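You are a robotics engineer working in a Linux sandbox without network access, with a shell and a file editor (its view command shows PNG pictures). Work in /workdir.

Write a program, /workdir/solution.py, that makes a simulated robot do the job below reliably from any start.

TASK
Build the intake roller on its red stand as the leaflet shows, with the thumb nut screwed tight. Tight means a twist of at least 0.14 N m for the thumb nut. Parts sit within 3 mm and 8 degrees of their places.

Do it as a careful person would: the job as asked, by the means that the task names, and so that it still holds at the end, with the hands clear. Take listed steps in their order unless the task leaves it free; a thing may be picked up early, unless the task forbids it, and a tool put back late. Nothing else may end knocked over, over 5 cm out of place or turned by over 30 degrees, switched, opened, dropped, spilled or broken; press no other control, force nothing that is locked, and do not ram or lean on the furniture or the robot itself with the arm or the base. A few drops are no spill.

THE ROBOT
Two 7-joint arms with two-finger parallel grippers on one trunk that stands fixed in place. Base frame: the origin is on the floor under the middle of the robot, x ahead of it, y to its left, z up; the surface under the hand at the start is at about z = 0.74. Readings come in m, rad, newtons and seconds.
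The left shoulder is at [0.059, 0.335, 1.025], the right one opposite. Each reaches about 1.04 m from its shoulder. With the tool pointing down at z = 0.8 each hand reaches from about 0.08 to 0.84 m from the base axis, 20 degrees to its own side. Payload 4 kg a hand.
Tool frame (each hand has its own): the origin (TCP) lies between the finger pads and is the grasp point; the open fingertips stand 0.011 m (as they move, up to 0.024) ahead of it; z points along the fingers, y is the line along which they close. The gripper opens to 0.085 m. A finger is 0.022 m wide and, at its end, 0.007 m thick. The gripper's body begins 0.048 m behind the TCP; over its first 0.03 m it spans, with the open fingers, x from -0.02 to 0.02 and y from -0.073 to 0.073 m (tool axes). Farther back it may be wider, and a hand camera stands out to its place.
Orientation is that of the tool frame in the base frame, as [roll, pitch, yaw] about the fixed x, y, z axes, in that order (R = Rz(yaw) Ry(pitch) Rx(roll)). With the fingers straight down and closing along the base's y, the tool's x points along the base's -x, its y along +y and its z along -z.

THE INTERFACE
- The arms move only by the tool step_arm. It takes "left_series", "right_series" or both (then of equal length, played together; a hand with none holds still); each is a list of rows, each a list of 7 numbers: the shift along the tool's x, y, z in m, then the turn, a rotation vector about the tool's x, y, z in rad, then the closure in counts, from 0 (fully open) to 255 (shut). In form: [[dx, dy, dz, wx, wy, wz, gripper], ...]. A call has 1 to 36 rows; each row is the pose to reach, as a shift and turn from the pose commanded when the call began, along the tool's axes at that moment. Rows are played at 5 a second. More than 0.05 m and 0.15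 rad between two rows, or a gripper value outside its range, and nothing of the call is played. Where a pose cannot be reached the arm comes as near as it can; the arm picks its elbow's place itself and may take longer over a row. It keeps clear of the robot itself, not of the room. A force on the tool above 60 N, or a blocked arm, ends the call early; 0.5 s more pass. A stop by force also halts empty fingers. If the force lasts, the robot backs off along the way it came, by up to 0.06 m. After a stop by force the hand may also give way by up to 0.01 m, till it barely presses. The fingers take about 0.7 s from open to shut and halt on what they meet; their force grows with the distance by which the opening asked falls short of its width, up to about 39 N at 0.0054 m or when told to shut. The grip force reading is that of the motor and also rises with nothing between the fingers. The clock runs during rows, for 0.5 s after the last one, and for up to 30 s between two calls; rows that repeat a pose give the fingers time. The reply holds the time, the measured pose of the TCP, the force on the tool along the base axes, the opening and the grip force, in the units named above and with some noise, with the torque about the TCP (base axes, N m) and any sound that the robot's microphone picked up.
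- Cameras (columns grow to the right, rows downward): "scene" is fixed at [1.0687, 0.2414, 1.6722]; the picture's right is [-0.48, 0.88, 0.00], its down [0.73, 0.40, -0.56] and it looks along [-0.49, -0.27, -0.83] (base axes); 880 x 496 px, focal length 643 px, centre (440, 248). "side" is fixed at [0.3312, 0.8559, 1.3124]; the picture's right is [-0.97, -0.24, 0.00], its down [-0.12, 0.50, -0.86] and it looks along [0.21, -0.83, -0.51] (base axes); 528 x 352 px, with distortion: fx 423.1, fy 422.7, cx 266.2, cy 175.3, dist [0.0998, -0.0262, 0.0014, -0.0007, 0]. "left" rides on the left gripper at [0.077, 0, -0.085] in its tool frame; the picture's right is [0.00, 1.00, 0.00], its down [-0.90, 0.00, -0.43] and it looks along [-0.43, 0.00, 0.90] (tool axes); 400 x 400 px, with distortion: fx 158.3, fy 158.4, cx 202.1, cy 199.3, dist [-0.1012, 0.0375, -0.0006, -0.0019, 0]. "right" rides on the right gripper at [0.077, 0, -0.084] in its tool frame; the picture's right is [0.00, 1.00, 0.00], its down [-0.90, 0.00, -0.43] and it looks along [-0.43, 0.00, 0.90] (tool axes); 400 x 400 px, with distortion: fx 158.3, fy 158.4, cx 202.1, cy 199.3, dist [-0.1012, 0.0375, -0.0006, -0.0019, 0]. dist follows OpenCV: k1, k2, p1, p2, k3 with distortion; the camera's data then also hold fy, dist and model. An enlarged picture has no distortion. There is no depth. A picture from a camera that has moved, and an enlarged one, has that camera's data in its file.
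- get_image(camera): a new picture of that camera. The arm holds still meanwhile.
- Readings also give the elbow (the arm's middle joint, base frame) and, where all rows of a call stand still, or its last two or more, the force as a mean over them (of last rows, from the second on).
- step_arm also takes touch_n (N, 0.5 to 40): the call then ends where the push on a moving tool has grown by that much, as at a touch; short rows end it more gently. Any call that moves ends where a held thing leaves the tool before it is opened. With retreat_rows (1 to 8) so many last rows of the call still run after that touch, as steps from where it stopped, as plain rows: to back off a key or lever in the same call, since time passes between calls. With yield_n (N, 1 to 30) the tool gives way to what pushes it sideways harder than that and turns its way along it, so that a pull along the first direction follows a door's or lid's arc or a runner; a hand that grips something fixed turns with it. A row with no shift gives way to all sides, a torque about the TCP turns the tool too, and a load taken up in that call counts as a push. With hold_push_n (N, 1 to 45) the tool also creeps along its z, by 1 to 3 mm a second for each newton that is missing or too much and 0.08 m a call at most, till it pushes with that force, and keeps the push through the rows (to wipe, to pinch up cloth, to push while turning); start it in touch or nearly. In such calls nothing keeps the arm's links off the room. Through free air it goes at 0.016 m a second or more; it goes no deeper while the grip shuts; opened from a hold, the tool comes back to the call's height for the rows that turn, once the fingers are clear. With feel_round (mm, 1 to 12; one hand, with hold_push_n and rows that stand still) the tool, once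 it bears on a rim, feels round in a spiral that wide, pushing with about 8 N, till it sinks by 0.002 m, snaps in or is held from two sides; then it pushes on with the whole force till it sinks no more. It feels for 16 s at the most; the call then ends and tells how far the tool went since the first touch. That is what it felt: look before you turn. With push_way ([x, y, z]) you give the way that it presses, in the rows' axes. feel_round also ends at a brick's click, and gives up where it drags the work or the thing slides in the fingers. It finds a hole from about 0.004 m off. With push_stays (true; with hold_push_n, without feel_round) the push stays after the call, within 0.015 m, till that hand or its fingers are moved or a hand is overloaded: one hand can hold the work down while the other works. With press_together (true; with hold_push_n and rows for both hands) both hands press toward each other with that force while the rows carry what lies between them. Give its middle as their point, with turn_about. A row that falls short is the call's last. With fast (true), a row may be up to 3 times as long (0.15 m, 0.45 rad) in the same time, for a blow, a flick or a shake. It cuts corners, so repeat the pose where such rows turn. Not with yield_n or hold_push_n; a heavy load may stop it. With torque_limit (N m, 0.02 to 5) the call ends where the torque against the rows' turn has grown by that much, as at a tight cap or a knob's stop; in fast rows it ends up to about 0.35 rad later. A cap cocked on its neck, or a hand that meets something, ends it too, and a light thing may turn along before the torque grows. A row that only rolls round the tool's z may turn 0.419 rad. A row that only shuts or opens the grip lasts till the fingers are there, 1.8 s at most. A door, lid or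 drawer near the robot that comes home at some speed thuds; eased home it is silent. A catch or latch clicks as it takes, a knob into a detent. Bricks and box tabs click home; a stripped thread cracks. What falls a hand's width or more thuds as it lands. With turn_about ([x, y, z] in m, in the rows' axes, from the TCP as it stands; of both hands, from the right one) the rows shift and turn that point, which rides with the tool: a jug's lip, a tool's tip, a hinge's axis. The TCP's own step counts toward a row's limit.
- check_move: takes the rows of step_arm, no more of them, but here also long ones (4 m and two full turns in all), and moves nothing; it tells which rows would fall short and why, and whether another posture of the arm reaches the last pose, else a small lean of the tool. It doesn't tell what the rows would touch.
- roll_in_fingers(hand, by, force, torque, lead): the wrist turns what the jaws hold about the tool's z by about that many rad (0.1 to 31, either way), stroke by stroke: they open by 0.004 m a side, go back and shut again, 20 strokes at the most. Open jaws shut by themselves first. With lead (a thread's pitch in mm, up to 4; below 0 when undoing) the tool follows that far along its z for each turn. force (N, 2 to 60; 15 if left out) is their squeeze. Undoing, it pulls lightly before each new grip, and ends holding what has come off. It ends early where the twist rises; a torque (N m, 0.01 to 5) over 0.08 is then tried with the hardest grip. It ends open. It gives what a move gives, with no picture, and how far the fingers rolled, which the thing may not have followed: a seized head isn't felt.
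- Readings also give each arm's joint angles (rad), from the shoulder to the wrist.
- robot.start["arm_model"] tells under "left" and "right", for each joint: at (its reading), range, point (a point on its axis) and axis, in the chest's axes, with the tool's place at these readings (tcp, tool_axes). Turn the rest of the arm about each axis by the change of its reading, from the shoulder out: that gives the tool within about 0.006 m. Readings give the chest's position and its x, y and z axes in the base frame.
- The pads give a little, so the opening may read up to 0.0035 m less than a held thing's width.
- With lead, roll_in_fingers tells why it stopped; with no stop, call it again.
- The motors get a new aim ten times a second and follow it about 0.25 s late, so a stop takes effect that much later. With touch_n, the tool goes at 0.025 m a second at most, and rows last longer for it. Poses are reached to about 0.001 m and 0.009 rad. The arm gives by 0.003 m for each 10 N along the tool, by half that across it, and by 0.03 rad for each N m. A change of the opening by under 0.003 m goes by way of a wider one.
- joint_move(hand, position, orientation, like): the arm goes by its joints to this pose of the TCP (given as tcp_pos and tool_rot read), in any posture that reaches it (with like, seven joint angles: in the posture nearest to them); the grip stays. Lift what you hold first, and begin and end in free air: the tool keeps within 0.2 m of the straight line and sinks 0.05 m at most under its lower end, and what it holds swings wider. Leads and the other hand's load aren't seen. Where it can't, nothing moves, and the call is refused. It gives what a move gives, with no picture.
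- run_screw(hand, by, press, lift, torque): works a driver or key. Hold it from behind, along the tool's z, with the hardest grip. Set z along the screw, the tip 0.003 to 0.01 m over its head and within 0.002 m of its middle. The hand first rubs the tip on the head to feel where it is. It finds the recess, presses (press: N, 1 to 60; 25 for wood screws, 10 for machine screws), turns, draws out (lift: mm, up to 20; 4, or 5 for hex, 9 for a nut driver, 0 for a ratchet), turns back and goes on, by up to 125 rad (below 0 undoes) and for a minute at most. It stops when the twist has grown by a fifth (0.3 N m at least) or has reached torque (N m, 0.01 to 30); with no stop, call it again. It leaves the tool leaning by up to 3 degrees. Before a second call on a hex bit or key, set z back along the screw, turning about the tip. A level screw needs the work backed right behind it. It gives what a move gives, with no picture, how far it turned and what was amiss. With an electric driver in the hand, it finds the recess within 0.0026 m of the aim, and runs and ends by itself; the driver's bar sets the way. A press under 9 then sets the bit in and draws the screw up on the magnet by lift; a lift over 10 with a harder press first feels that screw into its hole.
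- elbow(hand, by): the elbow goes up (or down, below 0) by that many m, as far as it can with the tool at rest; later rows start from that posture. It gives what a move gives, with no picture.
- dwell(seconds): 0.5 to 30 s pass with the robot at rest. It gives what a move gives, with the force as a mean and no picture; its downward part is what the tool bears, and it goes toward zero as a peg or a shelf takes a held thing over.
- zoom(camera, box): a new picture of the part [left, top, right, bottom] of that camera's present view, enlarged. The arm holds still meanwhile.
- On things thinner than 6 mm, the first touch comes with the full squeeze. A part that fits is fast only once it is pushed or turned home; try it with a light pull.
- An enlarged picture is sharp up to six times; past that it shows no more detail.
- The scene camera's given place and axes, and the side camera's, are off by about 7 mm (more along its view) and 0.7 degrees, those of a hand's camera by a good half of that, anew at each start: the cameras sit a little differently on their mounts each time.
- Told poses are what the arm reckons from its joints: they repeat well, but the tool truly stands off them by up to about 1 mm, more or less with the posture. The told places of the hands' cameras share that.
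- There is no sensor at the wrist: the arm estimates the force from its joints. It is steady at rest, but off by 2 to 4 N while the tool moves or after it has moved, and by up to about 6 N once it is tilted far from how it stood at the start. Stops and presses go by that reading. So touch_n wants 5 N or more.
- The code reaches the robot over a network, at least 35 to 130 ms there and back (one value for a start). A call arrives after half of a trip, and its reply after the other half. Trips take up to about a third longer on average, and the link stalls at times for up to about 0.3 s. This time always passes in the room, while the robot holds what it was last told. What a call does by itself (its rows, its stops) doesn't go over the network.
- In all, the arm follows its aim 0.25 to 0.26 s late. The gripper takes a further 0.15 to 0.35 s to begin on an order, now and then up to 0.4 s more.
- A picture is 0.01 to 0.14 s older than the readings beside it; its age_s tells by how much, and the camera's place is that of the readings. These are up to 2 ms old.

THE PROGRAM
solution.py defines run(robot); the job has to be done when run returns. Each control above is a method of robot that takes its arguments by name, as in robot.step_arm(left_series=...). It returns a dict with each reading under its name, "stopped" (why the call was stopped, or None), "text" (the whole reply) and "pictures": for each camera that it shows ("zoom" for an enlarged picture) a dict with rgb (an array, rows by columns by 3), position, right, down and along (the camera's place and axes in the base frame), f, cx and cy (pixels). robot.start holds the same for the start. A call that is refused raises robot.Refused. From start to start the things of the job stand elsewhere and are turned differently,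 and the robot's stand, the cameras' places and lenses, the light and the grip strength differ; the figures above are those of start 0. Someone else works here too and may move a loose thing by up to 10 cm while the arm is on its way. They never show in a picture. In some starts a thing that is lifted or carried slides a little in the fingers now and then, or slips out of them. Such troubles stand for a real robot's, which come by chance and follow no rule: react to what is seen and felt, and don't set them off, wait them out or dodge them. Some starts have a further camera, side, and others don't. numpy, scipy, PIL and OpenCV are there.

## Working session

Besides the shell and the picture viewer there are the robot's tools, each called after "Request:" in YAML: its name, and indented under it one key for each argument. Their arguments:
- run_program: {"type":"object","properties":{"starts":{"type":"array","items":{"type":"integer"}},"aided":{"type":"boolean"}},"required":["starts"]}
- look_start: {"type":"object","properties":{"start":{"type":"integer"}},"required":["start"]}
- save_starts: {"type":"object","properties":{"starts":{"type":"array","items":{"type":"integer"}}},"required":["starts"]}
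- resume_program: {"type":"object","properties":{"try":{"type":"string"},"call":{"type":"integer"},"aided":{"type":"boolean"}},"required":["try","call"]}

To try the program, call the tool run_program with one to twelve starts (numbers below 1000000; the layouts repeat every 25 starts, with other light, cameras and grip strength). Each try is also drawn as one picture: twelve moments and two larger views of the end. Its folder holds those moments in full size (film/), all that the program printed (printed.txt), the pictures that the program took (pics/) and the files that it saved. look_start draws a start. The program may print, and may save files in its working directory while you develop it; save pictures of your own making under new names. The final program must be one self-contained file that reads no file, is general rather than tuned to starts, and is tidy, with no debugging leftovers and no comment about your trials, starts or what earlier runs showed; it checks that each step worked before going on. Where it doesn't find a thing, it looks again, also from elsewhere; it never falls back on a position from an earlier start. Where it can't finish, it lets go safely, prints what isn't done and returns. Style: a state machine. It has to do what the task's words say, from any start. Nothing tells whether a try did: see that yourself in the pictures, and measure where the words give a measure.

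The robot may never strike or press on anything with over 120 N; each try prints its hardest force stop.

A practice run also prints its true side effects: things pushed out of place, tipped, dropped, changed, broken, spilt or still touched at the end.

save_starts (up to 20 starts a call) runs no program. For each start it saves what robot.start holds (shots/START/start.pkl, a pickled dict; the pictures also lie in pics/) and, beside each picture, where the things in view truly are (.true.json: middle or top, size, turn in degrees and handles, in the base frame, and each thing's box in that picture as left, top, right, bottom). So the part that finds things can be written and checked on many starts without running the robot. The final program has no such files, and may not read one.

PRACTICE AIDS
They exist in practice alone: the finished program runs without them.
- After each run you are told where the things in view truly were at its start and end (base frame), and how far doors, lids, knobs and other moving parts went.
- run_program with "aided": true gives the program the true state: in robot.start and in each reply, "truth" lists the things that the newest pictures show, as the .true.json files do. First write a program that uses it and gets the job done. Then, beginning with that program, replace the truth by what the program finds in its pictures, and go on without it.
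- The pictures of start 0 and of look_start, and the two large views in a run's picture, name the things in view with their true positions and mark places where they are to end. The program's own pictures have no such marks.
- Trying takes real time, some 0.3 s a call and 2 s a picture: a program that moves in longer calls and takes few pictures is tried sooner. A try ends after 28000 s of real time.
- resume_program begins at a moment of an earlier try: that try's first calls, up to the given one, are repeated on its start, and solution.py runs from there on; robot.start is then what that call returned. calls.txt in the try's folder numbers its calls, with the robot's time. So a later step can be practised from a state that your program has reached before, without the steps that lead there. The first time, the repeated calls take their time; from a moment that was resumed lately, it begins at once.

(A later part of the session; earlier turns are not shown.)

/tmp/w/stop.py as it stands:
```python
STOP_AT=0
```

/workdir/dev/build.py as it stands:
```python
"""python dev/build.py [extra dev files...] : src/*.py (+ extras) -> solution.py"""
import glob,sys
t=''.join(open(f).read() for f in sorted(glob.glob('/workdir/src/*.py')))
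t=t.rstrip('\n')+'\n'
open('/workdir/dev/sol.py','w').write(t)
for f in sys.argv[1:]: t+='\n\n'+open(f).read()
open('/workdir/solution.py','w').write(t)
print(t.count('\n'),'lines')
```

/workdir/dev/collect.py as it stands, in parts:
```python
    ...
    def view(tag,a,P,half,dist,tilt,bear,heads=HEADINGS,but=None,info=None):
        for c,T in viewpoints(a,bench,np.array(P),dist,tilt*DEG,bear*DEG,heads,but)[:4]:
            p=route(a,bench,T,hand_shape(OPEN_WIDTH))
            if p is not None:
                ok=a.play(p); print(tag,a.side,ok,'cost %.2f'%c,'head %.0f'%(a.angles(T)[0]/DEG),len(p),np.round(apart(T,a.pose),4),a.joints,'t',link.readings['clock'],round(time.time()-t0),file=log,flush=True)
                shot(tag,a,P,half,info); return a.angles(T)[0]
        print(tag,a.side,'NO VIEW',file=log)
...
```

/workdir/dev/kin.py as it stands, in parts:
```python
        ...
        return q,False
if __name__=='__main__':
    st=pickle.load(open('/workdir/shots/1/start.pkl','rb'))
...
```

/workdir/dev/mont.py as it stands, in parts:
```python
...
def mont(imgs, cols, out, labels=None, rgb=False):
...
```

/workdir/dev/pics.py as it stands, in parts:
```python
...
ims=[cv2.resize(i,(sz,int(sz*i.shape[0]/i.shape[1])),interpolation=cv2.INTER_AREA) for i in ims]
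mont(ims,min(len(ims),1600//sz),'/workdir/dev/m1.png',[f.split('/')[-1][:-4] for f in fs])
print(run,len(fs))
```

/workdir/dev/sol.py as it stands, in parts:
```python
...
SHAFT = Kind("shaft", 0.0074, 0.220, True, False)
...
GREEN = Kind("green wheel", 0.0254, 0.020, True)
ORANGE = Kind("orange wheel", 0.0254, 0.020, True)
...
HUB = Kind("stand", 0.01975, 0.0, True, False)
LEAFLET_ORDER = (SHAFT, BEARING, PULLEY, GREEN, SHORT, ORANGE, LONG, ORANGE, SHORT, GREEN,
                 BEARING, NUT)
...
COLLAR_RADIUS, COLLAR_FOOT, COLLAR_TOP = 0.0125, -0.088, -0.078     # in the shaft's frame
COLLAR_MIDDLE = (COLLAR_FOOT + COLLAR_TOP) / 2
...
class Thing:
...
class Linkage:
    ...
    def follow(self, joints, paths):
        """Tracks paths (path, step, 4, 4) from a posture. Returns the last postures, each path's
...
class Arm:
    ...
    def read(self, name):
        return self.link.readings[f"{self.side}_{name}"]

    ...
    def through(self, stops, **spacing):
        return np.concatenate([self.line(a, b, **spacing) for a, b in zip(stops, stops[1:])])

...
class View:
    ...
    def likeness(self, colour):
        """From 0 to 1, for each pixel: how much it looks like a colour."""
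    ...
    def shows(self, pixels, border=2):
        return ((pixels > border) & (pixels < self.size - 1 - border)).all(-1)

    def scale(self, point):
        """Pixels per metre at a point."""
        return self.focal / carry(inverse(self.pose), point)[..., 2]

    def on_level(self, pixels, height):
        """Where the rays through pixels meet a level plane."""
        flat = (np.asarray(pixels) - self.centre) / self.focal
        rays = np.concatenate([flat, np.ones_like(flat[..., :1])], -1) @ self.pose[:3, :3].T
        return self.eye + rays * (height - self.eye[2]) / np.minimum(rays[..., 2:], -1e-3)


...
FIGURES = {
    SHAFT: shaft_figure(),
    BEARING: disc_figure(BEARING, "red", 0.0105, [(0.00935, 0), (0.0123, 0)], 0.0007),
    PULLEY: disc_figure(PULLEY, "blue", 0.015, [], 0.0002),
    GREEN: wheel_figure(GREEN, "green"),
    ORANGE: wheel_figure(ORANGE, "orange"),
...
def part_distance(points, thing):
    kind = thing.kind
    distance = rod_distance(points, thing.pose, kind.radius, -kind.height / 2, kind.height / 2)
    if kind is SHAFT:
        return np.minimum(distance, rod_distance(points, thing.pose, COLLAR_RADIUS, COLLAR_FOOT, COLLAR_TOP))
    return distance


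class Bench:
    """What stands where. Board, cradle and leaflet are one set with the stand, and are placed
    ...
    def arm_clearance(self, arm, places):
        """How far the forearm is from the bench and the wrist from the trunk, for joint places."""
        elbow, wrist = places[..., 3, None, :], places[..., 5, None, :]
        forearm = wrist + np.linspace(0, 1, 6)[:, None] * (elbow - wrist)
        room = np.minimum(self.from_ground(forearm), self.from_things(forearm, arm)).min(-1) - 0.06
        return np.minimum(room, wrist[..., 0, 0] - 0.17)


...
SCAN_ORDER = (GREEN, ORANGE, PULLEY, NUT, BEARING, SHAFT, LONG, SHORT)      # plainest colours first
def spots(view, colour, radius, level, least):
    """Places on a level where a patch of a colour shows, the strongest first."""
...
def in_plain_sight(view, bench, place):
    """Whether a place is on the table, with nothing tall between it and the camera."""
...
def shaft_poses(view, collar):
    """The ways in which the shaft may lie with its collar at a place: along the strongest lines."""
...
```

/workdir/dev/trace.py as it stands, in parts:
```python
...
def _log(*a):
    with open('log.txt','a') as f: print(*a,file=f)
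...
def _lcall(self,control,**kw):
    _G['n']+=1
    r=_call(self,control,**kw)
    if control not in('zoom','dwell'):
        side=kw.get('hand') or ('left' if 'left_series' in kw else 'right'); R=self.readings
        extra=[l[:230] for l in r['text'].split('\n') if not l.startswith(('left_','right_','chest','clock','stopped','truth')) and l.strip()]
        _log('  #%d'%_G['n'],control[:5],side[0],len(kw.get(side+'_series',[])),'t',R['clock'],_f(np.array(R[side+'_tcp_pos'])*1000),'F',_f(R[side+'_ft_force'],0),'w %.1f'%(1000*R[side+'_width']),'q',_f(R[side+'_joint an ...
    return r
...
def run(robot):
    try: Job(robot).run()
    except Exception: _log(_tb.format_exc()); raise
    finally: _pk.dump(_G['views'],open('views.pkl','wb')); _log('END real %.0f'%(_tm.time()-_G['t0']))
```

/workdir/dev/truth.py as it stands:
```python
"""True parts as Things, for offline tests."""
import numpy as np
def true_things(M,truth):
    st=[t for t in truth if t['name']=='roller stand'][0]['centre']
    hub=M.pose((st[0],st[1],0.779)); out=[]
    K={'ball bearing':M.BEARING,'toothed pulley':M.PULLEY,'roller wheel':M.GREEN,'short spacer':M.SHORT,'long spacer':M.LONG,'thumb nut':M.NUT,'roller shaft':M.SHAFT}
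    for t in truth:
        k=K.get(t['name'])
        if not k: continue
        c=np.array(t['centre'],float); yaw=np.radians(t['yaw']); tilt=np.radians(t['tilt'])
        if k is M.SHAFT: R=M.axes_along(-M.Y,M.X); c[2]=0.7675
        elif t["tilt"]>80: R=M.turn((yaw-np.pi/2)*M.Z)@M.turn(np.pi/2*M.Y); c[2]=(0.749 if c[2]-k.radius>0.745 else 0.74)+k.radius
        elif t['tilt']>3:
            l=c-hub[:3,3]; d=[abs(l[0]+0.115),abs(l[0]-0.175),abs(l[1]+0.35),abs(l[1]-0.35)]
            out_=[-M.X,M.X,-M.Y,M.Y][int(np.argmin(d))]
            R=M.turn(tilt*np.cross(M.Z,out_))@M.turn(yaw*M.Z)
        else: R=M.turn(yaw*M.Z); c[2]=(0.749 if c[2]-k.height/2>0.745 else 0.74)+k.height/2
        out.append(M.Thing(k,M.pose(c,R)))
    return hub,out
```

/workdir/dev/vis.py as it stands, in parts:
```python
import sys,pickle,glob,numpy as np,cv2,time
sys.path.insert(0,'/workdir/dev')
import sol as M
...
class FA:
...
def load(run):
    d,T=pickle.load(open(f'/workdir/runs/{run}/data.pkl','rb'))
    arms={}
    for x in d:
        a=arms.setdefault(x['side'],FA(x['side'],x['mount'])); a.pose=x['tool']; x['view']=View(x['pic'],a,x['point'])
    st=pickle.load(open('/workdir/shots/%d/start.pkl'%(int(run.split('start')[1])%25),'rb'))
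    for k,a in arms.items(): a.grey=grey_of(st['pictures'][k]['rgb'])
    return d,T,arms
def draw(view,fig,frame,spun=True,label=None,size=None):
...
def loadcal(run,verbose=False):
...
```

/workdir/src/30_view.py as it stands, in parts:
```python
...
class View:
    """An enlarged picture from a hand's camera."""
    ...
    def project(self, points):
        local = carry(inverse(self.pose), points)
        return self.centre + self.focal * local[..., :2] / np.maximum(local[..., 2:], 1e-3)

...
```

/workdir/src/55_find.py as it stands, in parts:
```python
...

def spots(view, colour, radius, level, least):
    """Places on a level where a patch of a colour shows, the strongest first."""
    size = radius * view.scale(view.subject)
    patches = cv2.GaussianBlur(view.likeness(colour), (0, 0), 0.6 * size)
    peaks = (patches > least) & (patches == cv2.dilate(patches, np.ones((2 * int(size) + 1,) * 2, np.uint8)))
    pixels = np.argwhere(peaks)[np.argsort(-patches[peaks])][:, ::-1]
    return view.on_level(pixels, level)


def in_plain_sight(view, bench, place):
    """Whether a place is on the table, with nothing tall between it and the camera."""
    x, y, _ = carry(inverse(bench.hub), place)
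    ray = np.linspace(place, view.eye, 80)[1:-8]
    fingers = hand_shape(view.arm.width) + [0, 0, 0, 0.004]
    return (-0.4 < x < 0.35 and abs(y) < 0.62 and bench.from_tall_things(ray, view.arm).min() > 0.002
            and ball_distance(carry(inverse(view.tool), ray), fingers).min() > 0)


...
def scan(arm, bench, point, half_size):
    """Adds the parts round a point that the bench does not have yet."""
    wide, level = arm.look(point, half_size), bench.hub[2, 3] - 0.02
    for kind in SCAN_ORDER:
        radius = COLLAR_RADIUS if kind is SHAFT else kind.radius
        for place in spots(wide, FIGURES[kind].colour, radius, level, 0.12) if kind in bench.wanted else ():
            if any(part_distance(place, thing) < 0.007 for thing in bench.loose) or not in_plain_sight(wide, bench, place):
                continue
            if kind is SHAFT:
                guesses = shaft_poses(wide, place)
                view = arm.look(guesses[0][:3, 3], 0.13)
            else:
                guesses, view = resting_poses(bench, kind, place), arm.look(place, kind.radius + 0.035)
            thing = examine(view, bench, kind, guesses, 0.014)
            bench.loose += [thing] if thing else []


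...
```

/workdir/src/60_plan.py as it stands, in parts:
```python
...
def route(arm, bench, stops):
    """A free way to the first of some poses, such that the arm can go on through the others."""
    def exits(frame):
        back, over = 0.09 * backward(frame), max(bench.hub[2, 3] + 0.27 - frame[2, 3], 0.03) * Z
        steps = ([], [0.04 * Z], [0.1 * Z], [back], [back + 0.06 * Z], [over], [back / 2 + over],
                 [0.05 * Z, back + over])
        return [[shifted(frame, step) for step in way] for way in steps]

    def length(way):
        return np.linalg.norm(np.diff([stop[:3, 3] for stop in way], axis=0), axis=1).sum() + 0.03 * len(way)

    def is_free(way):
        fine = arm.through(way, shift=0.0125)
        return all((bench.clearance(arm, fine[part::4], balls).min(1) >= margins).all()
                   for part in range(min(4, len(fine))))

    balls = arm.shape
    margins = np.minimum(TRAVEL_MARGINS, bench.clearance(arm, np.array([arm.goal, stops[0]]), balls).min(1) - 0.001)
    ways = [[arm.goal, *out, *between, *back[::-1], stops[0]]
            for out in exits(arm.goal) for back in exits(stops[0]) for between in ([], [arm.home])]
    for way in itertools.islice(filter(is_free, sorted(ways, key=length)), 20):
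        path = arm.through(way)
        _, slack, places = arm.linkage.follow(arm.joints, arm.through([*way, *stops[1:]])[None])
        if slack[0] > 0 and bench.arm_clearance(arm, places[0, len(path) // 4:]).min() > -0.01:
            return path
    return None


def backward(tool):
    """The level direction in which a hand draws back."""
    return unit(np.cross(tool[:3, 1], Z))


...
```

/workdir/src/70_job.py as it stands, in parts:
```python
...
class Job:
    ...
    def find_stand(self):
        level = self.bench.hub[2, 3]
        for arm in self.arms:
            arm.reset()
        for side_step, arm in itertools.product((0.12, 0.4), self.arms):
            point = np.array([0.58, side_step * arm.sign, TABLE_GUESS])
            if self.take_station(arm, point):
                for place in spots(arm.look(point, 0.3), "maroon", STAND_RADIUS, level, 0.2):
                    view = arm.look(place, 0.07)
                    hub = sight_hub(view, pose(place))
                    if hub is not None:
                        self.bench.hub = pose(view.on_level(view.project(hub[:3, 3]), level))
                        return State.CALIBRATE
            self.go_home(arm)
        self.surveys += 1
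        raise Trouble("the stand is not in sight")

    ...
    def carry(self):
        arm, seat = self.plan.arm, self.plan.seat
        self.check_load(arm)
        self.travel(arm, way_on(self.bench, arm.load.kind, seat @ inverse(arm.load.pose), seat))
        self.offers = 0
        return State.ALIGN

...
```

Request:
run_program:
  starts: [1,8,15,16]

```text
start 1: the program crashed; ended at 77 s after 37 calls; force stops 0; side effects: none; picture: runs/015_start1/film.png
truly, at the start (base frame, m): roller shaft middle [0.74, 0.02, 0.767], turned 0.0 degrees; ball bearing middle [0.733, 0.318, 0.753], turned -12.0 degrees; toothed pulley middle [0.657, -0.288, 0.758], turned -31.0 degrees; roller wheel middle [0.426, 0.103, 0.75], turned -176.0 degrees; short spacer middle [0.504, -0.032, 0.755], turned -71.0 degrees; roller wheel middle [0.502, -0.317, 0.759], turned -174.0 degrees; long spacer middle [0.651, 0.285, 0.764], turned 19.0 degrees; roller wheel middle [0.683, 0.224, 0.759], turned 97.0 degrees; short spacer middle [0.65, 0.116, 0.755], turned 90.0 degrees; roller wheel middle [0.737, -0.29, 0.759], turned -138.0 degrees; ball bearing middle [0.717, -0.151, 0.753], turned 33.0 degrees; thumb nut middle [0.6, -0.384, 0.75], turned 44.0 degrees; roller stand middle [0.605, 0.02, 0.764], turned -90.0 degrees; roller board middle [0.635, 0.02, 0.753], turned -90.0 degrees
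truly, at the end (base frame, m): roller shaft middle [0.74, 0.02, 0.767], turned 0.0 degrees; ball bearing middle [0.733, 0.318, 0.753], turned -12.0 degrees; toothed pulley middle [0.657, -0.288, 0.758], turned -31.0 degrees; roller wheel middle [0.426, 0.103, 0.75], turned -176.0 degrees; short spacer middle [0.504, -0.032, 0.755], turned -71.0 degrees; roller wheel middle [0.502, -0.317, 0.759], turned -174.0 degrees; long spacer middle [0.651, 0.285, 0.764], turned 19.0 degrees; roller wheel middle [0.683, 0.224, 0.759], turned 97.0 degrees; short spacer middle [0.65, 0.116, 0.755], turned 90.0 degrees; roller wheel middle [0.737, -0.29, 0.759], turned -138.0 degrees; ball bearing middle [0.717, -0.151, 0.753], turned 33.0 degrees; thumb nut middle [0.6, -0.384, 0.75], turned 44.0 degrees
Traceback (most recent call last):
  File "solution.py", line 1579, in run
    try: Job(robot).run()
         ~~~~~~~~~~~~~~^^
  File "solution.py", line 1247, in run
    state = getattr(self, state.name.lower())()
  File "solution.py", line 1570, in g
    try: r=fn(self)
           ~~^^^^^^
  File "solution.py", line 1333, in survey
    scan(arm, bench, middle + ahead * X, 0.18)
    ~~~~^^^^^^^^^^^^^^^^^^^^^^^^^^^^^^^^^^^^^^
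  File "solution.py", line 963, in scan
    guesses = shaft_poses(wide, place)
  File "solution.py", line 918, in shaft_poses
    tones = sample(view.tone.mean(-1), view.project(collar + offsets + ways[:, None] * np.linspace(0.02, 0.17, 20)[:, None]))
  File "solution.py", line 421, in sample
    values = cv2.remap(image, pixels.reshape(-1, 1, 2), None, cv2.INTER_LINEAR,
cv2.error: OpenCV(4.12.0) /io/opencv/modules/imgproc/src/imgwarp.cpp:1713: error: (-215:Assertion failed) dst.cols < SHRT_MAX && dst.rows < SHRT_MAX && src.cols < SHRT_MAX && src.rows < SHRT_MAX in function 'remap'

start 8: the program crashed; ended at 74 s after 34 calls; force stops 0; side effects: none; picture: runs/015_start8/film.png
truly, at the start (base frame, m): roller shaft middle [0.79, 0.07, 0.767], turned 0.0 degrees; ball bearing middle [0.673, 0.45, 0.744], turned 162.0 degrees; toothed pulley middle [0.536, -0.31, 0.749], turned 120.0 degrees; roller wheel middle [0.61, 0.3, 0.759], turned -44.0 degrees; short spacer middle [0.827, -0.204, 0.755], turned -134.0 degrees; roller wheel middle [0.722, -0.167, 0.759], turned 67.0 degrees; long spacer middle [0.692, 0.16, 0.764], turned -163.0 degrees; roller wheel middle [0.771, 0.372, 0.759], turned 133.0 degrees; short spacer middle [0.706, 0.334, 0.755], turned 150.0 degrees; roller wheel middle [0.719, -0.295, 0.756], turned 160.0 degrees; ball bearing middle [0.534, 0.063, 0.751], turned -148.0 degrees; thumb nut middle [0.706, -0.229, 0.759], turned 162.0 degrees; roller stand middle [0.655, 0.07, 0.764], turned -90.0 degrees
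truly, at the end (base frame, m): roller shaft middle [0.79, 0.07, 0.767], turned 0.0 degrees; ball bearing middle [0.673, 0.45, 0.744], turned 162.0 degrees; toothed pulley middle [0.536, -0.31, 0.749], turned 120.0 degrees; roller wheel middle [0.61, 0.3, 0.759], turned -44.0 degrees; short spacer middle [0.827, -0.204, 0.755], turned -134.0 degrees; roller wheel middle [0.722, -0.167, 0.759], turned 67.0 degrees; long spacer middle [0.692, 0.16, 0.764], turned -163.0 degrees; roller wheel middle [0.771, 0.372, 0.759], turned 133.0 degrees; short spacer middle [0.706, 0.334, 0.755], turned 150.0 degrees; roller wheel middle [0.719, -0.295, 0.756], turned 160.0 degrees; ball bearing middle [0.534, 0.063, 0.751], turned -148.0 degrees; thumb nut middle [0.706, -0.229, 0.759], turned 162.0 degrees
Traceback (most recent call last):
  File "solution.py", line 1579, in run
    try: Job(robot).run()
         ~~~~~~~~~~~~~~^^
  File "solution.py", line 1247, in run
    state = getattr(self, state.name.lower())()
  File "solution.py", line 1570, in g
    try: r=fn(self)
           ~~^^^^^^
  File "solution.py", line 1333, in survey
    scan(arm, bench, middle + ahead * X, 0.18)
    ~~~~^^^^^^^^^^^^^^^^^^^^^^^^^^^^^^^^^^^^^^
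  File "solution.py", line 963, in scan
    guesses = shaft_poses(wide, place)
  File "solution.py", line 918, in shaft_poses
    tones = sample(view.tone.mean(-1), view.project(collar + offsets + ways[:, None] * np.linspace(0.02, 0.17, 20)[:, None]))
  File "solution.py", line 421, in sample
    values = cv2.remap(image, pixels.reshape(-1, 1, 2), None, cv2.INTER_LINEAR,
cv2.error: OpenCV(4.12.0) /io/opencv/modules/imgproc/src/imgwarp.cpp:1713: error: (-215:Assertion failed) dst.cols < SHRT_MAX && dst.rows < SHRT_MAX && src.cols < SHRT_MAX && src.rows < SHRT_MAX in function 'remap'

start 15: the program crashed; ended at 75 s after 37 calls; force stops 0; side effects: none; picture: runs/015_start15/film.png
truly, at the start (base frame, m): roller shaft middle [0.74, -0.03, 0.767], turned 0.0 degrees; ball bearing middle [0.723, 0.166, 0.753], turned -78.0 degrees; toothed pulley middle [0.577, -0.442, 0.749], turned -68.0 degrees; roller wheel middle [0.658, 0.171, 0.759], turned 9.0 degrees; short spacer middle [0.469, 0.007, 0.751], turned 91.0 degrees; roller wheel middle [0.73, -0.203, 0.759], turned 167.0 degrees; long spacer middle [0.514, 0.077, 0.764], turned 0.0 degrees; roller wheel middle [0.73, 0.286, 0.759], turned -155.0 degrees; short spacer middle [0.65, 0.372, 0.746], turned -104.0 degrees; roller wheel middle [0.754, -0.417, 0.75], turned 49.0 degrees; ball bearing middle [0.666, -0.235, 0.753], turned -143.0 degrees; thumb nut middle [0.469, -0.045, 0.752], turned 95.0 degrees; roller stand middle [0.605, -0.03, 0.764], turned -90.0 degrees; roller board middle [0.635, -0.03, 0.753], turned -90.0 degrees
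truly, at the end (base frame, m): roller shaft middle [0.74, -0.03, 0.767], turned 0.0 degrees; ball bearing middle [0.723, 0.166, 0.753], turned -78.0 degrees; toothed pulley middle [0.577, -0.442, 0.749], turned -68.0 degrees; roller wheel middle [0.658, 0.171, 0.759], turned 9.0 degrees; short spacer middle [0.469, 0.007, 0.751], turned 91.0 degrees; roller wheel middle [0.73, -0.203, 0.759], turned 167.0 degrees; long spacer middle [0.514, 0.077, 0.764], turned 0.0 degrees; roller wheel middle [0.73, 0.286, 0.759], turned -155.0 degrees; short spacer middle [0.65, 0.372, 0.746], turned -104.0 degrees; roller wheel middle [0.754, -0.417, 0.75], turned 49.0 degrees; ball bearing middle [0.666, -0.235, 0.753], turned -143.0 degrees; thumb nut middle [0.469, -0.045, 0.752], turned 95.0 degrees
Traceback (most recent call last):
  File "solution.py", line 1579, in run
    try: Job(robot).run()
         ~~~~~~~~~~~~~~^^
  File "solution.py", line 1247, in run
    state = getattr(self, state.name.lower())()
  File "solution.py", line 1570, in g
    try: r=fn(self)
           ~~^^^^^^
  File "solution.py", line 1333, in survey
    scan(arm, bench, middle + ahead * X, 0.18)
    ~~~~^^^^^^^^^^^^^^^^^^^^^^^^^^^^^^^^^^^^^^
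  File "solution.py", line 963, in scan
    guesses = shaft_poses(wide, place)
  File "solution.py", line 918, in shaft_poses
    tones = sample(view.tone.mean(-1), view.project(collar + offsets + ways[:, None] * np.linspace(0.02, 0.17, 20)[:, None]))
  File "solution.py", line 421, in sample
    values = cv2.remap(image, pixels.reshape(-1, 1, 2), None, cv2.INTER_LINEAR,
cv2.error: OpenCV(4.12.0) /io/opencv/modules/imgproc/src/imgwarp.cpp:1713: error: (-215:Assertion failed) dst.cols < SHRT_MAX && dst.rows < SHRT_MAX && src.cols < SHRT_MAX && src.rows < SHRT_MAX in function 'remap'

start 16: the program crashed; ended at 79 s after 37 calls; force stops 0; side effects: none; picture: runs/015_start16/film.png
truly, at the start (base frame, m): roller shaft middle [0.74, -0.03, 0.767], turned 0.0 degrees; ball bearing middle [0.647, 0.309, 0.753], turned 70.0 degrees; toothed pulley middle [0.661, -0.257, 0.758], turned 151.0 degrees; roller wheel middle [0.648, 0.117, 0.759], turned 92.0 degrees; short spacer middle [0.728, -0.334, 0.755], turned 63.0 degrees; roller wheel middle [0.47, -0.07, 0.755], turned -112.0 degrees; long spacer middle [0.625, 0.187, 0.764], turned -56.0 degrees; roller wheel middle [0.69, 0.244, 0.759], turned 13.0 degrees; short spacer middle [0.571, 0.056, 0.755], turned 7.0 degrees; roller wheel middle [0.623, -0.398, 0.755], turned 138.0 degrees; ball bearing middle [0.784, -0.301, 0.752], turned -91.0 degrees; thumb nut middle [0.698, -0.123, 0.759], turned -16.0 degrees; roller stand middle [0.605, -0.03, 0.764], turned -90.0 degrees; roller board middle [0.635, -0.03, 0.753], turned -90.0 degrees
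truly, at the end (base frame, m): roller shaft middle [0.74, -0.03, 0.767], turned 0.0 degrees; ball bearing middle [0.647, 0.309, 0.753], turned 70.0 degrees; toothed pulley middle [0.661, -0.257, 0.758], turned 151.0 degrees; roller wheel middle [0.648, 0.117, 0.759], turned 92.0 degrees; short spacer middle [0.728, -0.334, 0.755], turned 63.0 degrees; roller wheel middle [0.47, -0.07, 0.755], turned -112.0 degrees; long spacer middle [0.625, 0.187, 0.764], turned -56.0 degrees; roller wheel middle [0.69, 0.244, 0.759], turned 13.0 degrees; short spacer middle [0.571, 0.056, 0.755], turned 7.0 degrees; roller wheel middle [0.623, -0.398, 0.755], turned 138.0 degrees; ball bearing middle [0.784, -0.301, 0.752], turned -91.0 degrees; thumb nut middle [0.698, -0.123, 0.759], turned -16.0 degrees
Traceback (most recent call last):
  File "solution.py", line 1579, in run
    try: Job(robot).run()
         ~~~~~~~~~~~~~~^^
  File "solution.py", line 1247, in run
    state = getattr(self, state.name.lower())()
  File "solution.py", line 1570, in g
    try: r=fn(self)
           ~~^^^^^^
  File "solution.py", line 1333, in survey
    scan(arm, bench, middle + ahead * X, 0.18)
    ~~~~^^^^^^^^^^^^^^^^^^^^^^^^^^^^^^^^^^^^^^
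  File "solution.py", line 963, in scan
    guesses = shaft_poses(wide, place)
  File "solution.py", line 918, in shaft_poses
    tones = sample(view.tone.mean(-1), view.project(collar + offsets + ways[:, None] * np.linspace(0.02, 0.17, 20)[:, None]))
  File "solution.py", line 421, in sample
    values = cv2.remap(image, pixels.reshape(-1, 1, 2), None, cv2.INTER_LINEAR,
cv2.error: OpenCV(4.12.0) /io/opencv/modules/imgproc/src/imgwarp.cpp:1713: error: (-215:Assertion failed) dst.cols < SHRT_MAX && dst.rows < SHRT_MAX && src.cols < SHRT_MAX && src.rows < SHRT_MAX in function 'remap'
```

```bash
cd /workdir && python - <<'E'
p='src/30_view.py'; t=open(p).read()
t=t.replace('''    values = cv2.remap(image, pixels.reshape(-1, 1, 2), None, cv2.INTER_LINEAR,
                       borderMode=cv2.BORDER_REPLICATE)''','''    values = cv2.remap(image, pixels.reshape(len(pixels), -1, 2), None, cv2.INTER_LINEAR,
                       borderMode=cv2.BORDER_REPLICATE)''')
open(p,'w').write(t)
p='dev/trace.py'; t=open(p).read()
t=t.replace("_log(_tb.format_exc()); raise","_log(_tb.format_exc()); print('CRASH',_tb.format_exc()[-200:])")
open(p,'w').write(t)
E
cat > dev/rep.py <<'E'
"""Views saved by dev/trace.py, rebuilt for offline tests."""
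import sys,pickle,glob,numpy as np,cv2,time
sys.path.insert(0,'/workdir/dev')
from vis import *
KINDS={k.name:k for k in (*LEAFLET_ORDER,HUB)}
def views(run):
    V=pickle.load(open(glob.glob(f'/workdir/runs/{run}/views.pkl')[0],'rb'))
    for x in V:
        a=FA(x['side'],x['mount']); a.mount_error=x['err']; a.pose=x['tool']; a.grey=x['grey']; a.width=x['width']
        a.load=Thing(KINDS[x['load'][0]],x['load'][1]) if x['load'] else None
        x['view']=View(x['pic'],a,x['point'])
    return V
def show(run,nos,cols=4,size=280,V=None):
    V=V or views(run); ims=[]
    for n in nos:
        x=V[n]
        if x['fits']:
            f=x['fits'][-1]; ims.append(draw(x['view'],FIGURES[KINDS[f[0]]],f[1],size=size,label='%d %s %.2f %.2f'%(n,f[0][:9],f[2],f[3])))
        else:
            im=cv2.resize(x['pic']['rgb'],(size,size),interpolation=cv2.INTER_AREA); cv2.putText(im,str(n),(3,14),0,0.45,(255,255,0),1); ims.append(im)
    mont(ims,cols,'/workdir/dev/m1.png',rgb=True)
if __name__=='__main__': show(sys.argv[1],[int(n) for n in sys.argv[2:]])
E
python dev/build.py dev/trace.py /tmp/w/stop.py; grep -v '^  File\|^    ' runs/015_start8/log.txt | cut -c1-170; cd dev; python - <<'E'
from rep import *
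ims=[]
for r in ('015_start1','015_start8','015_start15','015_start16'):
    V=views(r); x=[x for x in V if x['state']=='survey' and x['half']>0.15][-1]; v=x['view']; b=Bench(x['hub'],[])
    im=x['pic']['rgb'].copy()
    for k in SCAN_ORDER:
        for p in spots(v,FIGURES[k].colour,COLLAR_RADIUS if k is SHAFT else k.radius,0.759,0.12):
            ok=in_plain_sight(v,b,p); px=v.project(p).astype(int)
            cv2.putText(im,k.name[:2],tuple(px),0,0.4,(0,255,255) if ok else (255,0,255),1)
            if k is SHAFT and ok: t=time.time(); shaft_poses(v,p); print(time.time()-t)
    ims.append(im)
mont(ims,4,'m1.png',rgb=True)
E
```

```text
1584 lines
FIND_STAND shaft real 0 call 0 
  #1 joint l 0 t 4.6 [500.3,420.,999.7] F [0.,2.,0.] w 85.3 q [-1.1,0.51,-0.91,1.65,-0.03,1.05,1.34]  
  #2 joint r 0 t 8.7 [499.6,-420.3,1000.] F [-1.,-1.,1.] w 85.3 q [-1.11,0.51,-0.93,1.66,-0.02,1.05,1.33]  
  #3 step_ l 7 t 10.8 [581.,180.3,1053.7] F [-1.,0.,0.] w 85.3 q [-0.21,0.67,-0.83,1.09,0.32,1.48,1.07]  ["left joints allow a turn about the tool's z of: [2.269, -4.538]
  fit v1 stand e 0.93 c 1.00 [657.8,71.1,788.7] lean 0.0
CALIBRATE shaft real 11 call 6 
  #7 step_ l 7 t 14.5 [666.1,102.4,838.6] F [1.,1.,1.] w 85.3 q [-0.38,1.4,-1.08,0.96,0.13,1.17,1.64]  ["left joints allow a turn about the tool's z of: [1.745, -5.236]"]
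  fit v2 stand e 0.94 c 1.00 [659.9,72.6,782.6] lean 0.0
  #10 step_ l 13 t 19.3 [627.7,76.5,838.8] F [1.,1.,2.] w 85.3 q [0.,1.03,-0.87,2.06,-0.74,-1.12,0.86]  ["left joints allow a turn about the tool's z of: [5.76, -5.236]"]
  fit v3 stand e 0.93 c 1.00 [652.9,75.,782.6] lean 0.0
  #13 step_ l 12 t 24.0 [655.1,60.1,860.3] F [0.,-0.,0.] w 85.3 q [0.33,1.21,-0.96,0.74,-1.97,-1.66,1.]  ["left joints allow a turn about the tool's z of: [2.094, -4.189]
  fit v4 stand e 0.82 c 1.00 [650.9,70.8,784.4] lean 0.0
  #16 step_ l 10 t 28.1 [687.4,70.5,876.7] F [-0.,0.,0.] w 85.3 q [0.14,1.26,-1.24,0.62,-2.02,-1.64,2.41]  ["left joints allow a turn about the tool's z of: [0.524, -5.58
  fit v5 stand e 0.92 c 1.00 [656.1,74.5,784.4] lean 0.1
  #19 step_ l 4 t 31.9 [687.2,71.6,1001.7] F [0.,-0.,-0.] w 85.3 q [0.37,1.18,-1.19,0.07,-1.97,-1.93,2.7]  ['left hand out of reach, approached as far as the arm can: row
  #20 joint l 0 t 42.5 [499.6,420.4,999.7] F [1.,0.,0.] w 85.3 q [-1.12,0.51,-0.93,1.66,-0.03,1.04,1.34]  
  #21 step_ r 13 t 46.5 [667.3,35.5,840.3] F [-1.,2.,1.] w 85.3 q [-0.13,1.38,-1.,0.89,0.04,1.04,1.56]  ["right joints allow a turn about the tool's z of: [5.061, -1.745]
  fit v6 stand e 0.94 c 1.00 [655.9,78.4,773.3] lean 0.0
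  #24 step_ r 13 t 51.9 [626.8,63.1,839.2] F [-0.,1.,-1.] w 85.3 q [0.4,1.02,-0.69,1.74,-1.01,-1.03,0.9]  ["right joints allow a turn about the tool's z of: [5.411, -5.93
  fit v7 stand e 0.94 c 1.00 [662.6,69.,772.7] lean 0.0
  #27 step_ r 9 t 56.0 [651.2,76.4,860.8] F [-0.,-0.,-0.] w 85.3 q [0.58,1.25,-0.87,0.52,-1.99,-1.57,1.47]  ["right joints allow a turn about the tool's z of: [4.538, -1.
  fit v8 stand e 0.89 c 1.00 [655.2,66.4,769.7] lean 0.0
  #30 step_ r 5 t 59.3 [649.8,75.9,976.5] F [0.,0.,2.] w 85.3 q [0.75,1.24,-0.84,0.02,-1.95,-1.83,1.78]  ['right hand out of reach, approached as far as the arm can: row 
  #31 joint r 0 t 71.6 [499.7,-419.8,999.6] F [0.,2.,1.] w 85.3 q [-1.12,0.51,-0.93,1.66,-0.02,1.04,1.34]  
  calibrate [655.,70.1,779.3] yaw -0.11 n 7
SURVEY shaft real 66 call 31 
  #32 step_ l 5 t 73.3 [568.2,580.3,1058.] F [0.,1.,0.] w 85.3 q [-0.83,0.78,-0.75,0.83,0.32,1.67,1.58]  ["left joints allow a turn about the tool's z of: [1.745, -5.061]
Traceback (most recent call last):
cv2.error: OpenCV(4.12.0) /io/opencv/modules/imgproc/src/imgwarp.cpp:1713: error: (-215:Assertion failed) dst.cols < SHRT_MAX && dst.rows < SHRT_MAX && src.cols < SHRT_MA


END real 70
0.04244542121887207
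0.026731252670288086
0.025615215301513672
0.025639057159423828
0.025379180908203125
0.024111032485961914
0.024538040161132812
0.022142887115478516
0.023847341537475586
0.024857282638549805
0.024523258209228516
0.0228579044342041
0.023656129837036133
0.024590253829956055
0.023532629013061523
0.024521589279174805
0.0253908634185791
```

View /workdir/dev/m1.png

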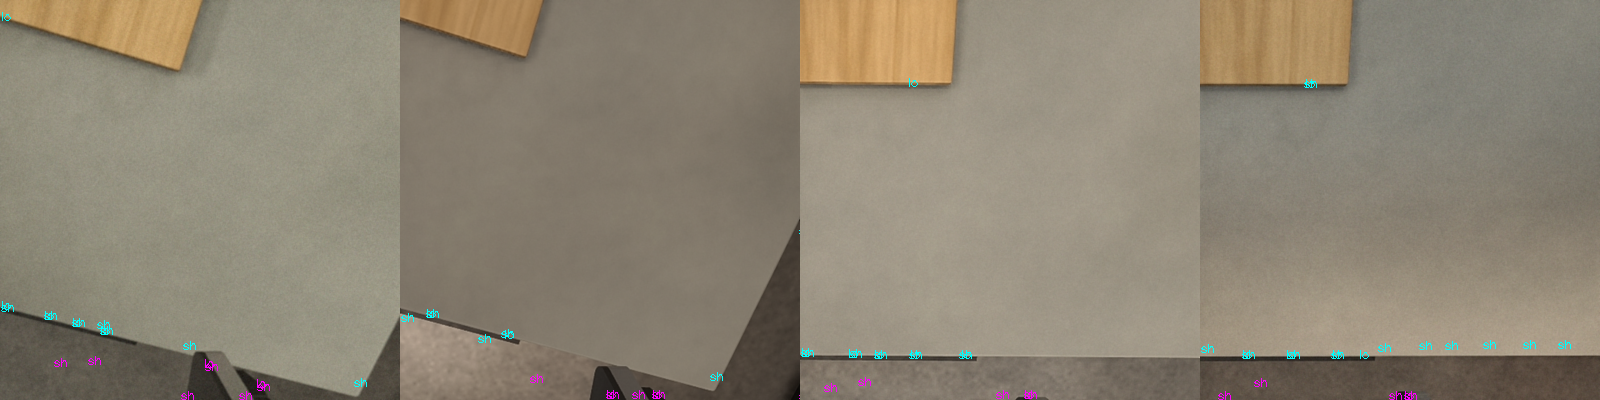

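```bash
cd /workdir && python - <<'E'
p='src/55_find.py'; t=open(p).read()
a=t.index('def spots'); b=t.index('def in_plain_sight')
t=t[:a]+'''def spots(view, colour, radius, level):
    """Places on a level where a roundish patch of a colour shows, the strongest first."""
    size = 0.85 * radius * view.scale(view.subject)
    patches = cv2.GaussianBlur(view.likeness(colour), (0, 0), size)
    xx, xy, yy = (cv2.Sobel(patches, -1, *order) / 4 for order in ((2, 0), (1, 1), (0, 2)))
    bulge = size ** 2 * (-(xx + yy) / 2 - np.hypot((xx - yy) / 2, xy))      # the lesser curvature
    peaks = (bulge > 0.025) & (bulge == cv2.dilate(bulge, np.ones((2 * int(size) + 1,) * 2, np.uint8)))
    pixels = np.argwhere(peaks)[np.argsort(-bulge[peaks])][:, ::-1]
    return view.on_level(pixels[view.shows(pixels, size)], level)


'''+t[b:]
t=t.replace("radius, level, 0.12)","radius, level)").replace("-0.4 < x < 0.35 and abs(y) < 0.62","-0.37 < x < 0.33 and abs(y) < 0.585")
open(p,'w').write(t)
p='src/70_job.py'; t=open(p).read()
t=t.replace("STAND_RADIUS, level, 0.2)","STAND_RADIUS, level)")
open(p,'w').write(t)
p='src/60_plan.py'; t=open(p).read()
a=t.index("    ways = [[arm.goal, *out"); b=t.index('def backward')
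t=t[:a]+'''    planned = arm.linkage.follow(arm.home_joints, arm.through([arm.home, *stops])[None])[0][0]
    second_best = None
    for between in ([], [arm.home]):
        ways = [[arm.goal, *out, *between, *back[::-1], stops[0]] for out in exits(arm.goal) for back in exits(stops[0])]
        for way in itertools.islice(filter(is_free, sorted(ways, key=length)), 8):
            path = arm.through(way)
            joints, slack, places = arm.linkage.follow(arm.joints, arm.through([*way, *stops[1:]])[None])
            if slack[0] > 0 and bench.arm_clearance(arm, places[0, len(path) // 4:]).min() > -0.01:
                if abs(joints[0] - planned).max() < 1.0:
                    return path
                second_best = path if second_best is None else second_best
    return second_best


'''+t[b:]
t=t.replace('''    """A free way to the first of some poses, such that the arm can go on through the others."""''','''    """A free way to the first of some poses, such that the arm can go on through the others,
    or None. A way that leaves the arm in the posture it would have from home comes first."""''')
open(p,'w').write(t)
p='dev/trace.py'; t=open(p).read()
t=t.replace("and l.strip()]","and l.strip() and 'joints allow a turn' not in l]")
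open(p,'w').write(t)
E
python dev/build.py dev/trace.py /tmp/w/stop.py; cd dev; cat > /tmp/w/t9.py <<'E'
import sys; sys.path.insert(0,'/workdir/dev')
from rep import *
from truth import true_things
for run in RUNS:
    d,T,arms,hub=loadcal(run); b=Bench(hub,[]); _,things=true_things(M,T)
    hit={}; false=[]
    for a in arms.values(): a.width=0.085
    for x in d:
        if x['tag']!='survey': continue
        v=x['view']
        for k in SCAN_ORDER:
            for p in spots(v,FIGURES[k].colour,COLLAR_RADIUS if k is SHAFT else k.radius,0.759):
                if not in_plain_sight(v,b,p): continue
                near=[t for t in things if part_distance(p,t)<0.007]
                if not near: false.append((k.name[:3],(p-hub[:3,3])[:2].round(2).tolist()))
                for t in near:
                    if t.kind is (GREEN if k is ORANGE else k): hit[t]=min(hit.get(t,9),np.hypot(*(p-(carry(t.pose,COLLAR_MIDDLE*Z) if k is SHAFT else t.place))[:2]))
    print(run,len(things),'missed',[(t.kind.name,t.place) for t in things if t not in hit],'max err',round(max(hit.values()),4),'false',false)
E
python /tmp/w/t9.py
```

```text
1591 lines
013_start12 12 missed [('ball bearing', array([0.675 , 0.116 , 0.7535])), ('ball bearing', array([ 0.472 , -0.079 ,  0.7445])), ('thumb nut', array([ 0.701, -0.295,  0.759]))] max err 0.0167 false [('lon', [0.03, 0.35]), ('sha', [-0.13, -0.0]), ('lon', [-0.14, -0.0]), ('lon', [-0.12, -0.01]), ('sho', [-0.14, -0.0]), ('sho', [-0.16, -0.02]), ('sho', [0.12, 0.39]), ('sho', [0.2, -0.26]), ('sho', [0.05, -0.38]), ('sha', [0.05, 0.35]), ('lon', [0.05, 0.35]), ('lon', [0.18, 0.18]), ('sho', [0.2, 0.11]), ('sho', [0.1, 0.37]), ('sho', [0.23, 0.25]), ('sha', [0.2, 0.0]), ('lon', [0.2, 0.0]), ('sho', [0.2, -0.05]), ('sho', [0.2, -0.2]), ('sho',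 [0.2, 0.03]), ('sho', [0.2, 0.06]), ('sho', [0.2, -0.02])]
013_start14 13 missed [('ball bearing', array([ 0.503 , -0.072 ,  0.7535])), ('ball bearing', array([ 0.74  , -0.289 ,  0.7535])), ('green wheel', array([0.58 , 0.243, 0.759]))] max err 0.0152 false [('sha', [-0.12, 0.02]), ('lon', [-0.12, 0.02]), ('sha', [0.02, 0.36]), ('lon', [0.02, 0.36]), ('sho', [-0.19, 0.58]), ('sha', [-0.03, -0.43]), ('lon', [-0.03, -0.43]), ('sho', [-0.04, -0.38]), ('sho', [0.2, 0.58]), ('sho', [0.23, 0.58]), ('sha', [0.15, -0.35]), ('lon', [0.15, -0.35]), ('sho', [0.08, -0.38]), ('sho', [0.2, 0.1]), ('lon', [0.2, 0.0]), ('sho', [0.2, 0.02]), ('sho', [0.2, -0.2]), ('sho', [0.2, -0.1]), ('sho', [0.2, -0.02])]
013_start15 14 missed [('green wheel', array([0.725, 0.235, 0.759]))] max err 0.0135 false [('lon', [-0.12, 0.04]), ('sha', [-0.12, 0.02]), ('sha', [-0.14, 0.02]), ('sha', [-0.12, -0.03]), ('lon', [-0.14, 0.02]), ('lon', [-0.12, 0.02]), ('lon', [-0.12, -0.03]), ('lon', [-0.14, -0.03]), ('sho', [-0.14, -0.06]), ('lon', [-0.1, -0.36]), ('sho', [-0.08, -0.39]), ('sha', [0.16, -0.36]), ('lon', [0.17, -0.36]), ('sho', [0.11, -0.38]), ('sho', [0.15, -0.58]), ('sho', [0.06, -0.38]), ('bal', [0.03, 0.04]), ('sho', [0.2, 0.05]), ('sho', [0.2, 0.2]), ('sho', [0.2, 0.11]), ('sho', [0.2, -0.2]), ('sho', [0.2, -0.02]), ('sho', [0.21, -0.25])]
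013_start16 12 missed [('ball bearing', array([0.647 , 0.309 , 0.7535])), ('short spacer', array([ 0.728 , -0.334 ,  0.7555]))] max err 0.0135 false [('sho', [-0.31, 0.38]), ('sha', [-0.12, -0.07]), ('lon', [-0.12, -0.07]), ('sho', [-0.13, -0.12]), ('sho', [-0.15, -0.1]), ('sha', [0.03, 0.36]), ('lon', [0.03, 0.36]), ('sha', [-0.02, -0.36]), ('lon', [-0.01, -0.36]), ('sho', [0.13, 0.39]), ('sho', [0.31, 0.58]), ('sho', [0.19, 0.58]), ('sha', [0.05, -0.35]), ('lon', [0.18, -0.29]), ('lon', [0.05, -0.36]), ('sho', [0.18, -0.58]), ('sho', [0.15, -0.58]), ('sho', [0.2, -0.2]), ('sho', [0.2, -0.02])]
013_start2 12 missed [] max err 0.0146 false [('sho', [0.01, 0.36]), ('sha', [-0.1, -0.45]), ('lon', [-0.1, -0.45]), ('lon', [0.18, 0.29]), ('sho', [0.21, 0.25]), ('sho', [0.07, 0.38]), ('sho', [0.2, 0.58]), ('sho', [0.13, -0.38]), ('sha', [0.18, 0.24]), ('sha', [0.18, 0.14]), ('lon', [0.18, 0.24]), ('lon', [0.18, 0.14]), ('sho', [0.2, 0.06]), ('sho', [0.2, 0.1]), ('sho', [0.2, 0.2]), ('sho', [0.2, 0.02]), ('sho', [0.2, -0.06]), ('lon', [0.02, -0.35]), ('sho', [0.2, -0.2]), ('sho', [0.2, -0.11])]
013_start8 12 missed [('ball bearing', array([0.673 , 0.45  , 0.7445])), ('short spacer', array([0.706 , 0.334 , 0.7555]))] max err 0.014 false [('sho', [-0.08, -0.38]), ('sha', [-0.14, -0.41]), ('lon', [-0.14, -0.41]), ('bal', [0.02, 0.39]), ('sha', [0.02, 0.38]), ('lon', [0.02, 0.38]), ('sho', [0.03, 0.38]), ('sho', [0.05, 0.56]), ('sho', [0.12, -0.37]), ('sha', [0.2, 0.0]), ('lon', [0.2, 0.0]), ('sho', [0.2, 0.06]), ('sho', [0.2, 0.11]), ('sho', [0.2, -0.02]), ('sho', [0.2, 0.2]), ('sho', [0.2, 0.19]), ('sho', [0.2, 0.02]), ('sho', [0.2, -0.06]), ('sho', [0.2, -0.2]), ('sho', [0.2, -0.11])]
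```

```bash
cd /workdir && cat > /tmp/w/t10.py <<'E'
import sys; sys.path.insert(0,'/workdir/dev')
from rep import *
ims=[]
for run,n in (('013_start12',0),('013_start16',4),('013_start8',4)):
    d,T,arms,hub=loadcal(run)
    v=[x for x in d if x['tag']=='survey'][n]['view']
    ims+=[np.clip(v.rgb,0,255).astype(np.uint8),(np.stack([v.likeness('red'),v.likeness('white'),v.likeness('black')],-1)*255).astype(np.uint8)]
mont([ims[i] for i in (0,2,4,1,3,5)],3,'/workdir/dev/m1.png',rgb=True)
E
python /tmp/w/t10.py
```

```text
(no output)
```

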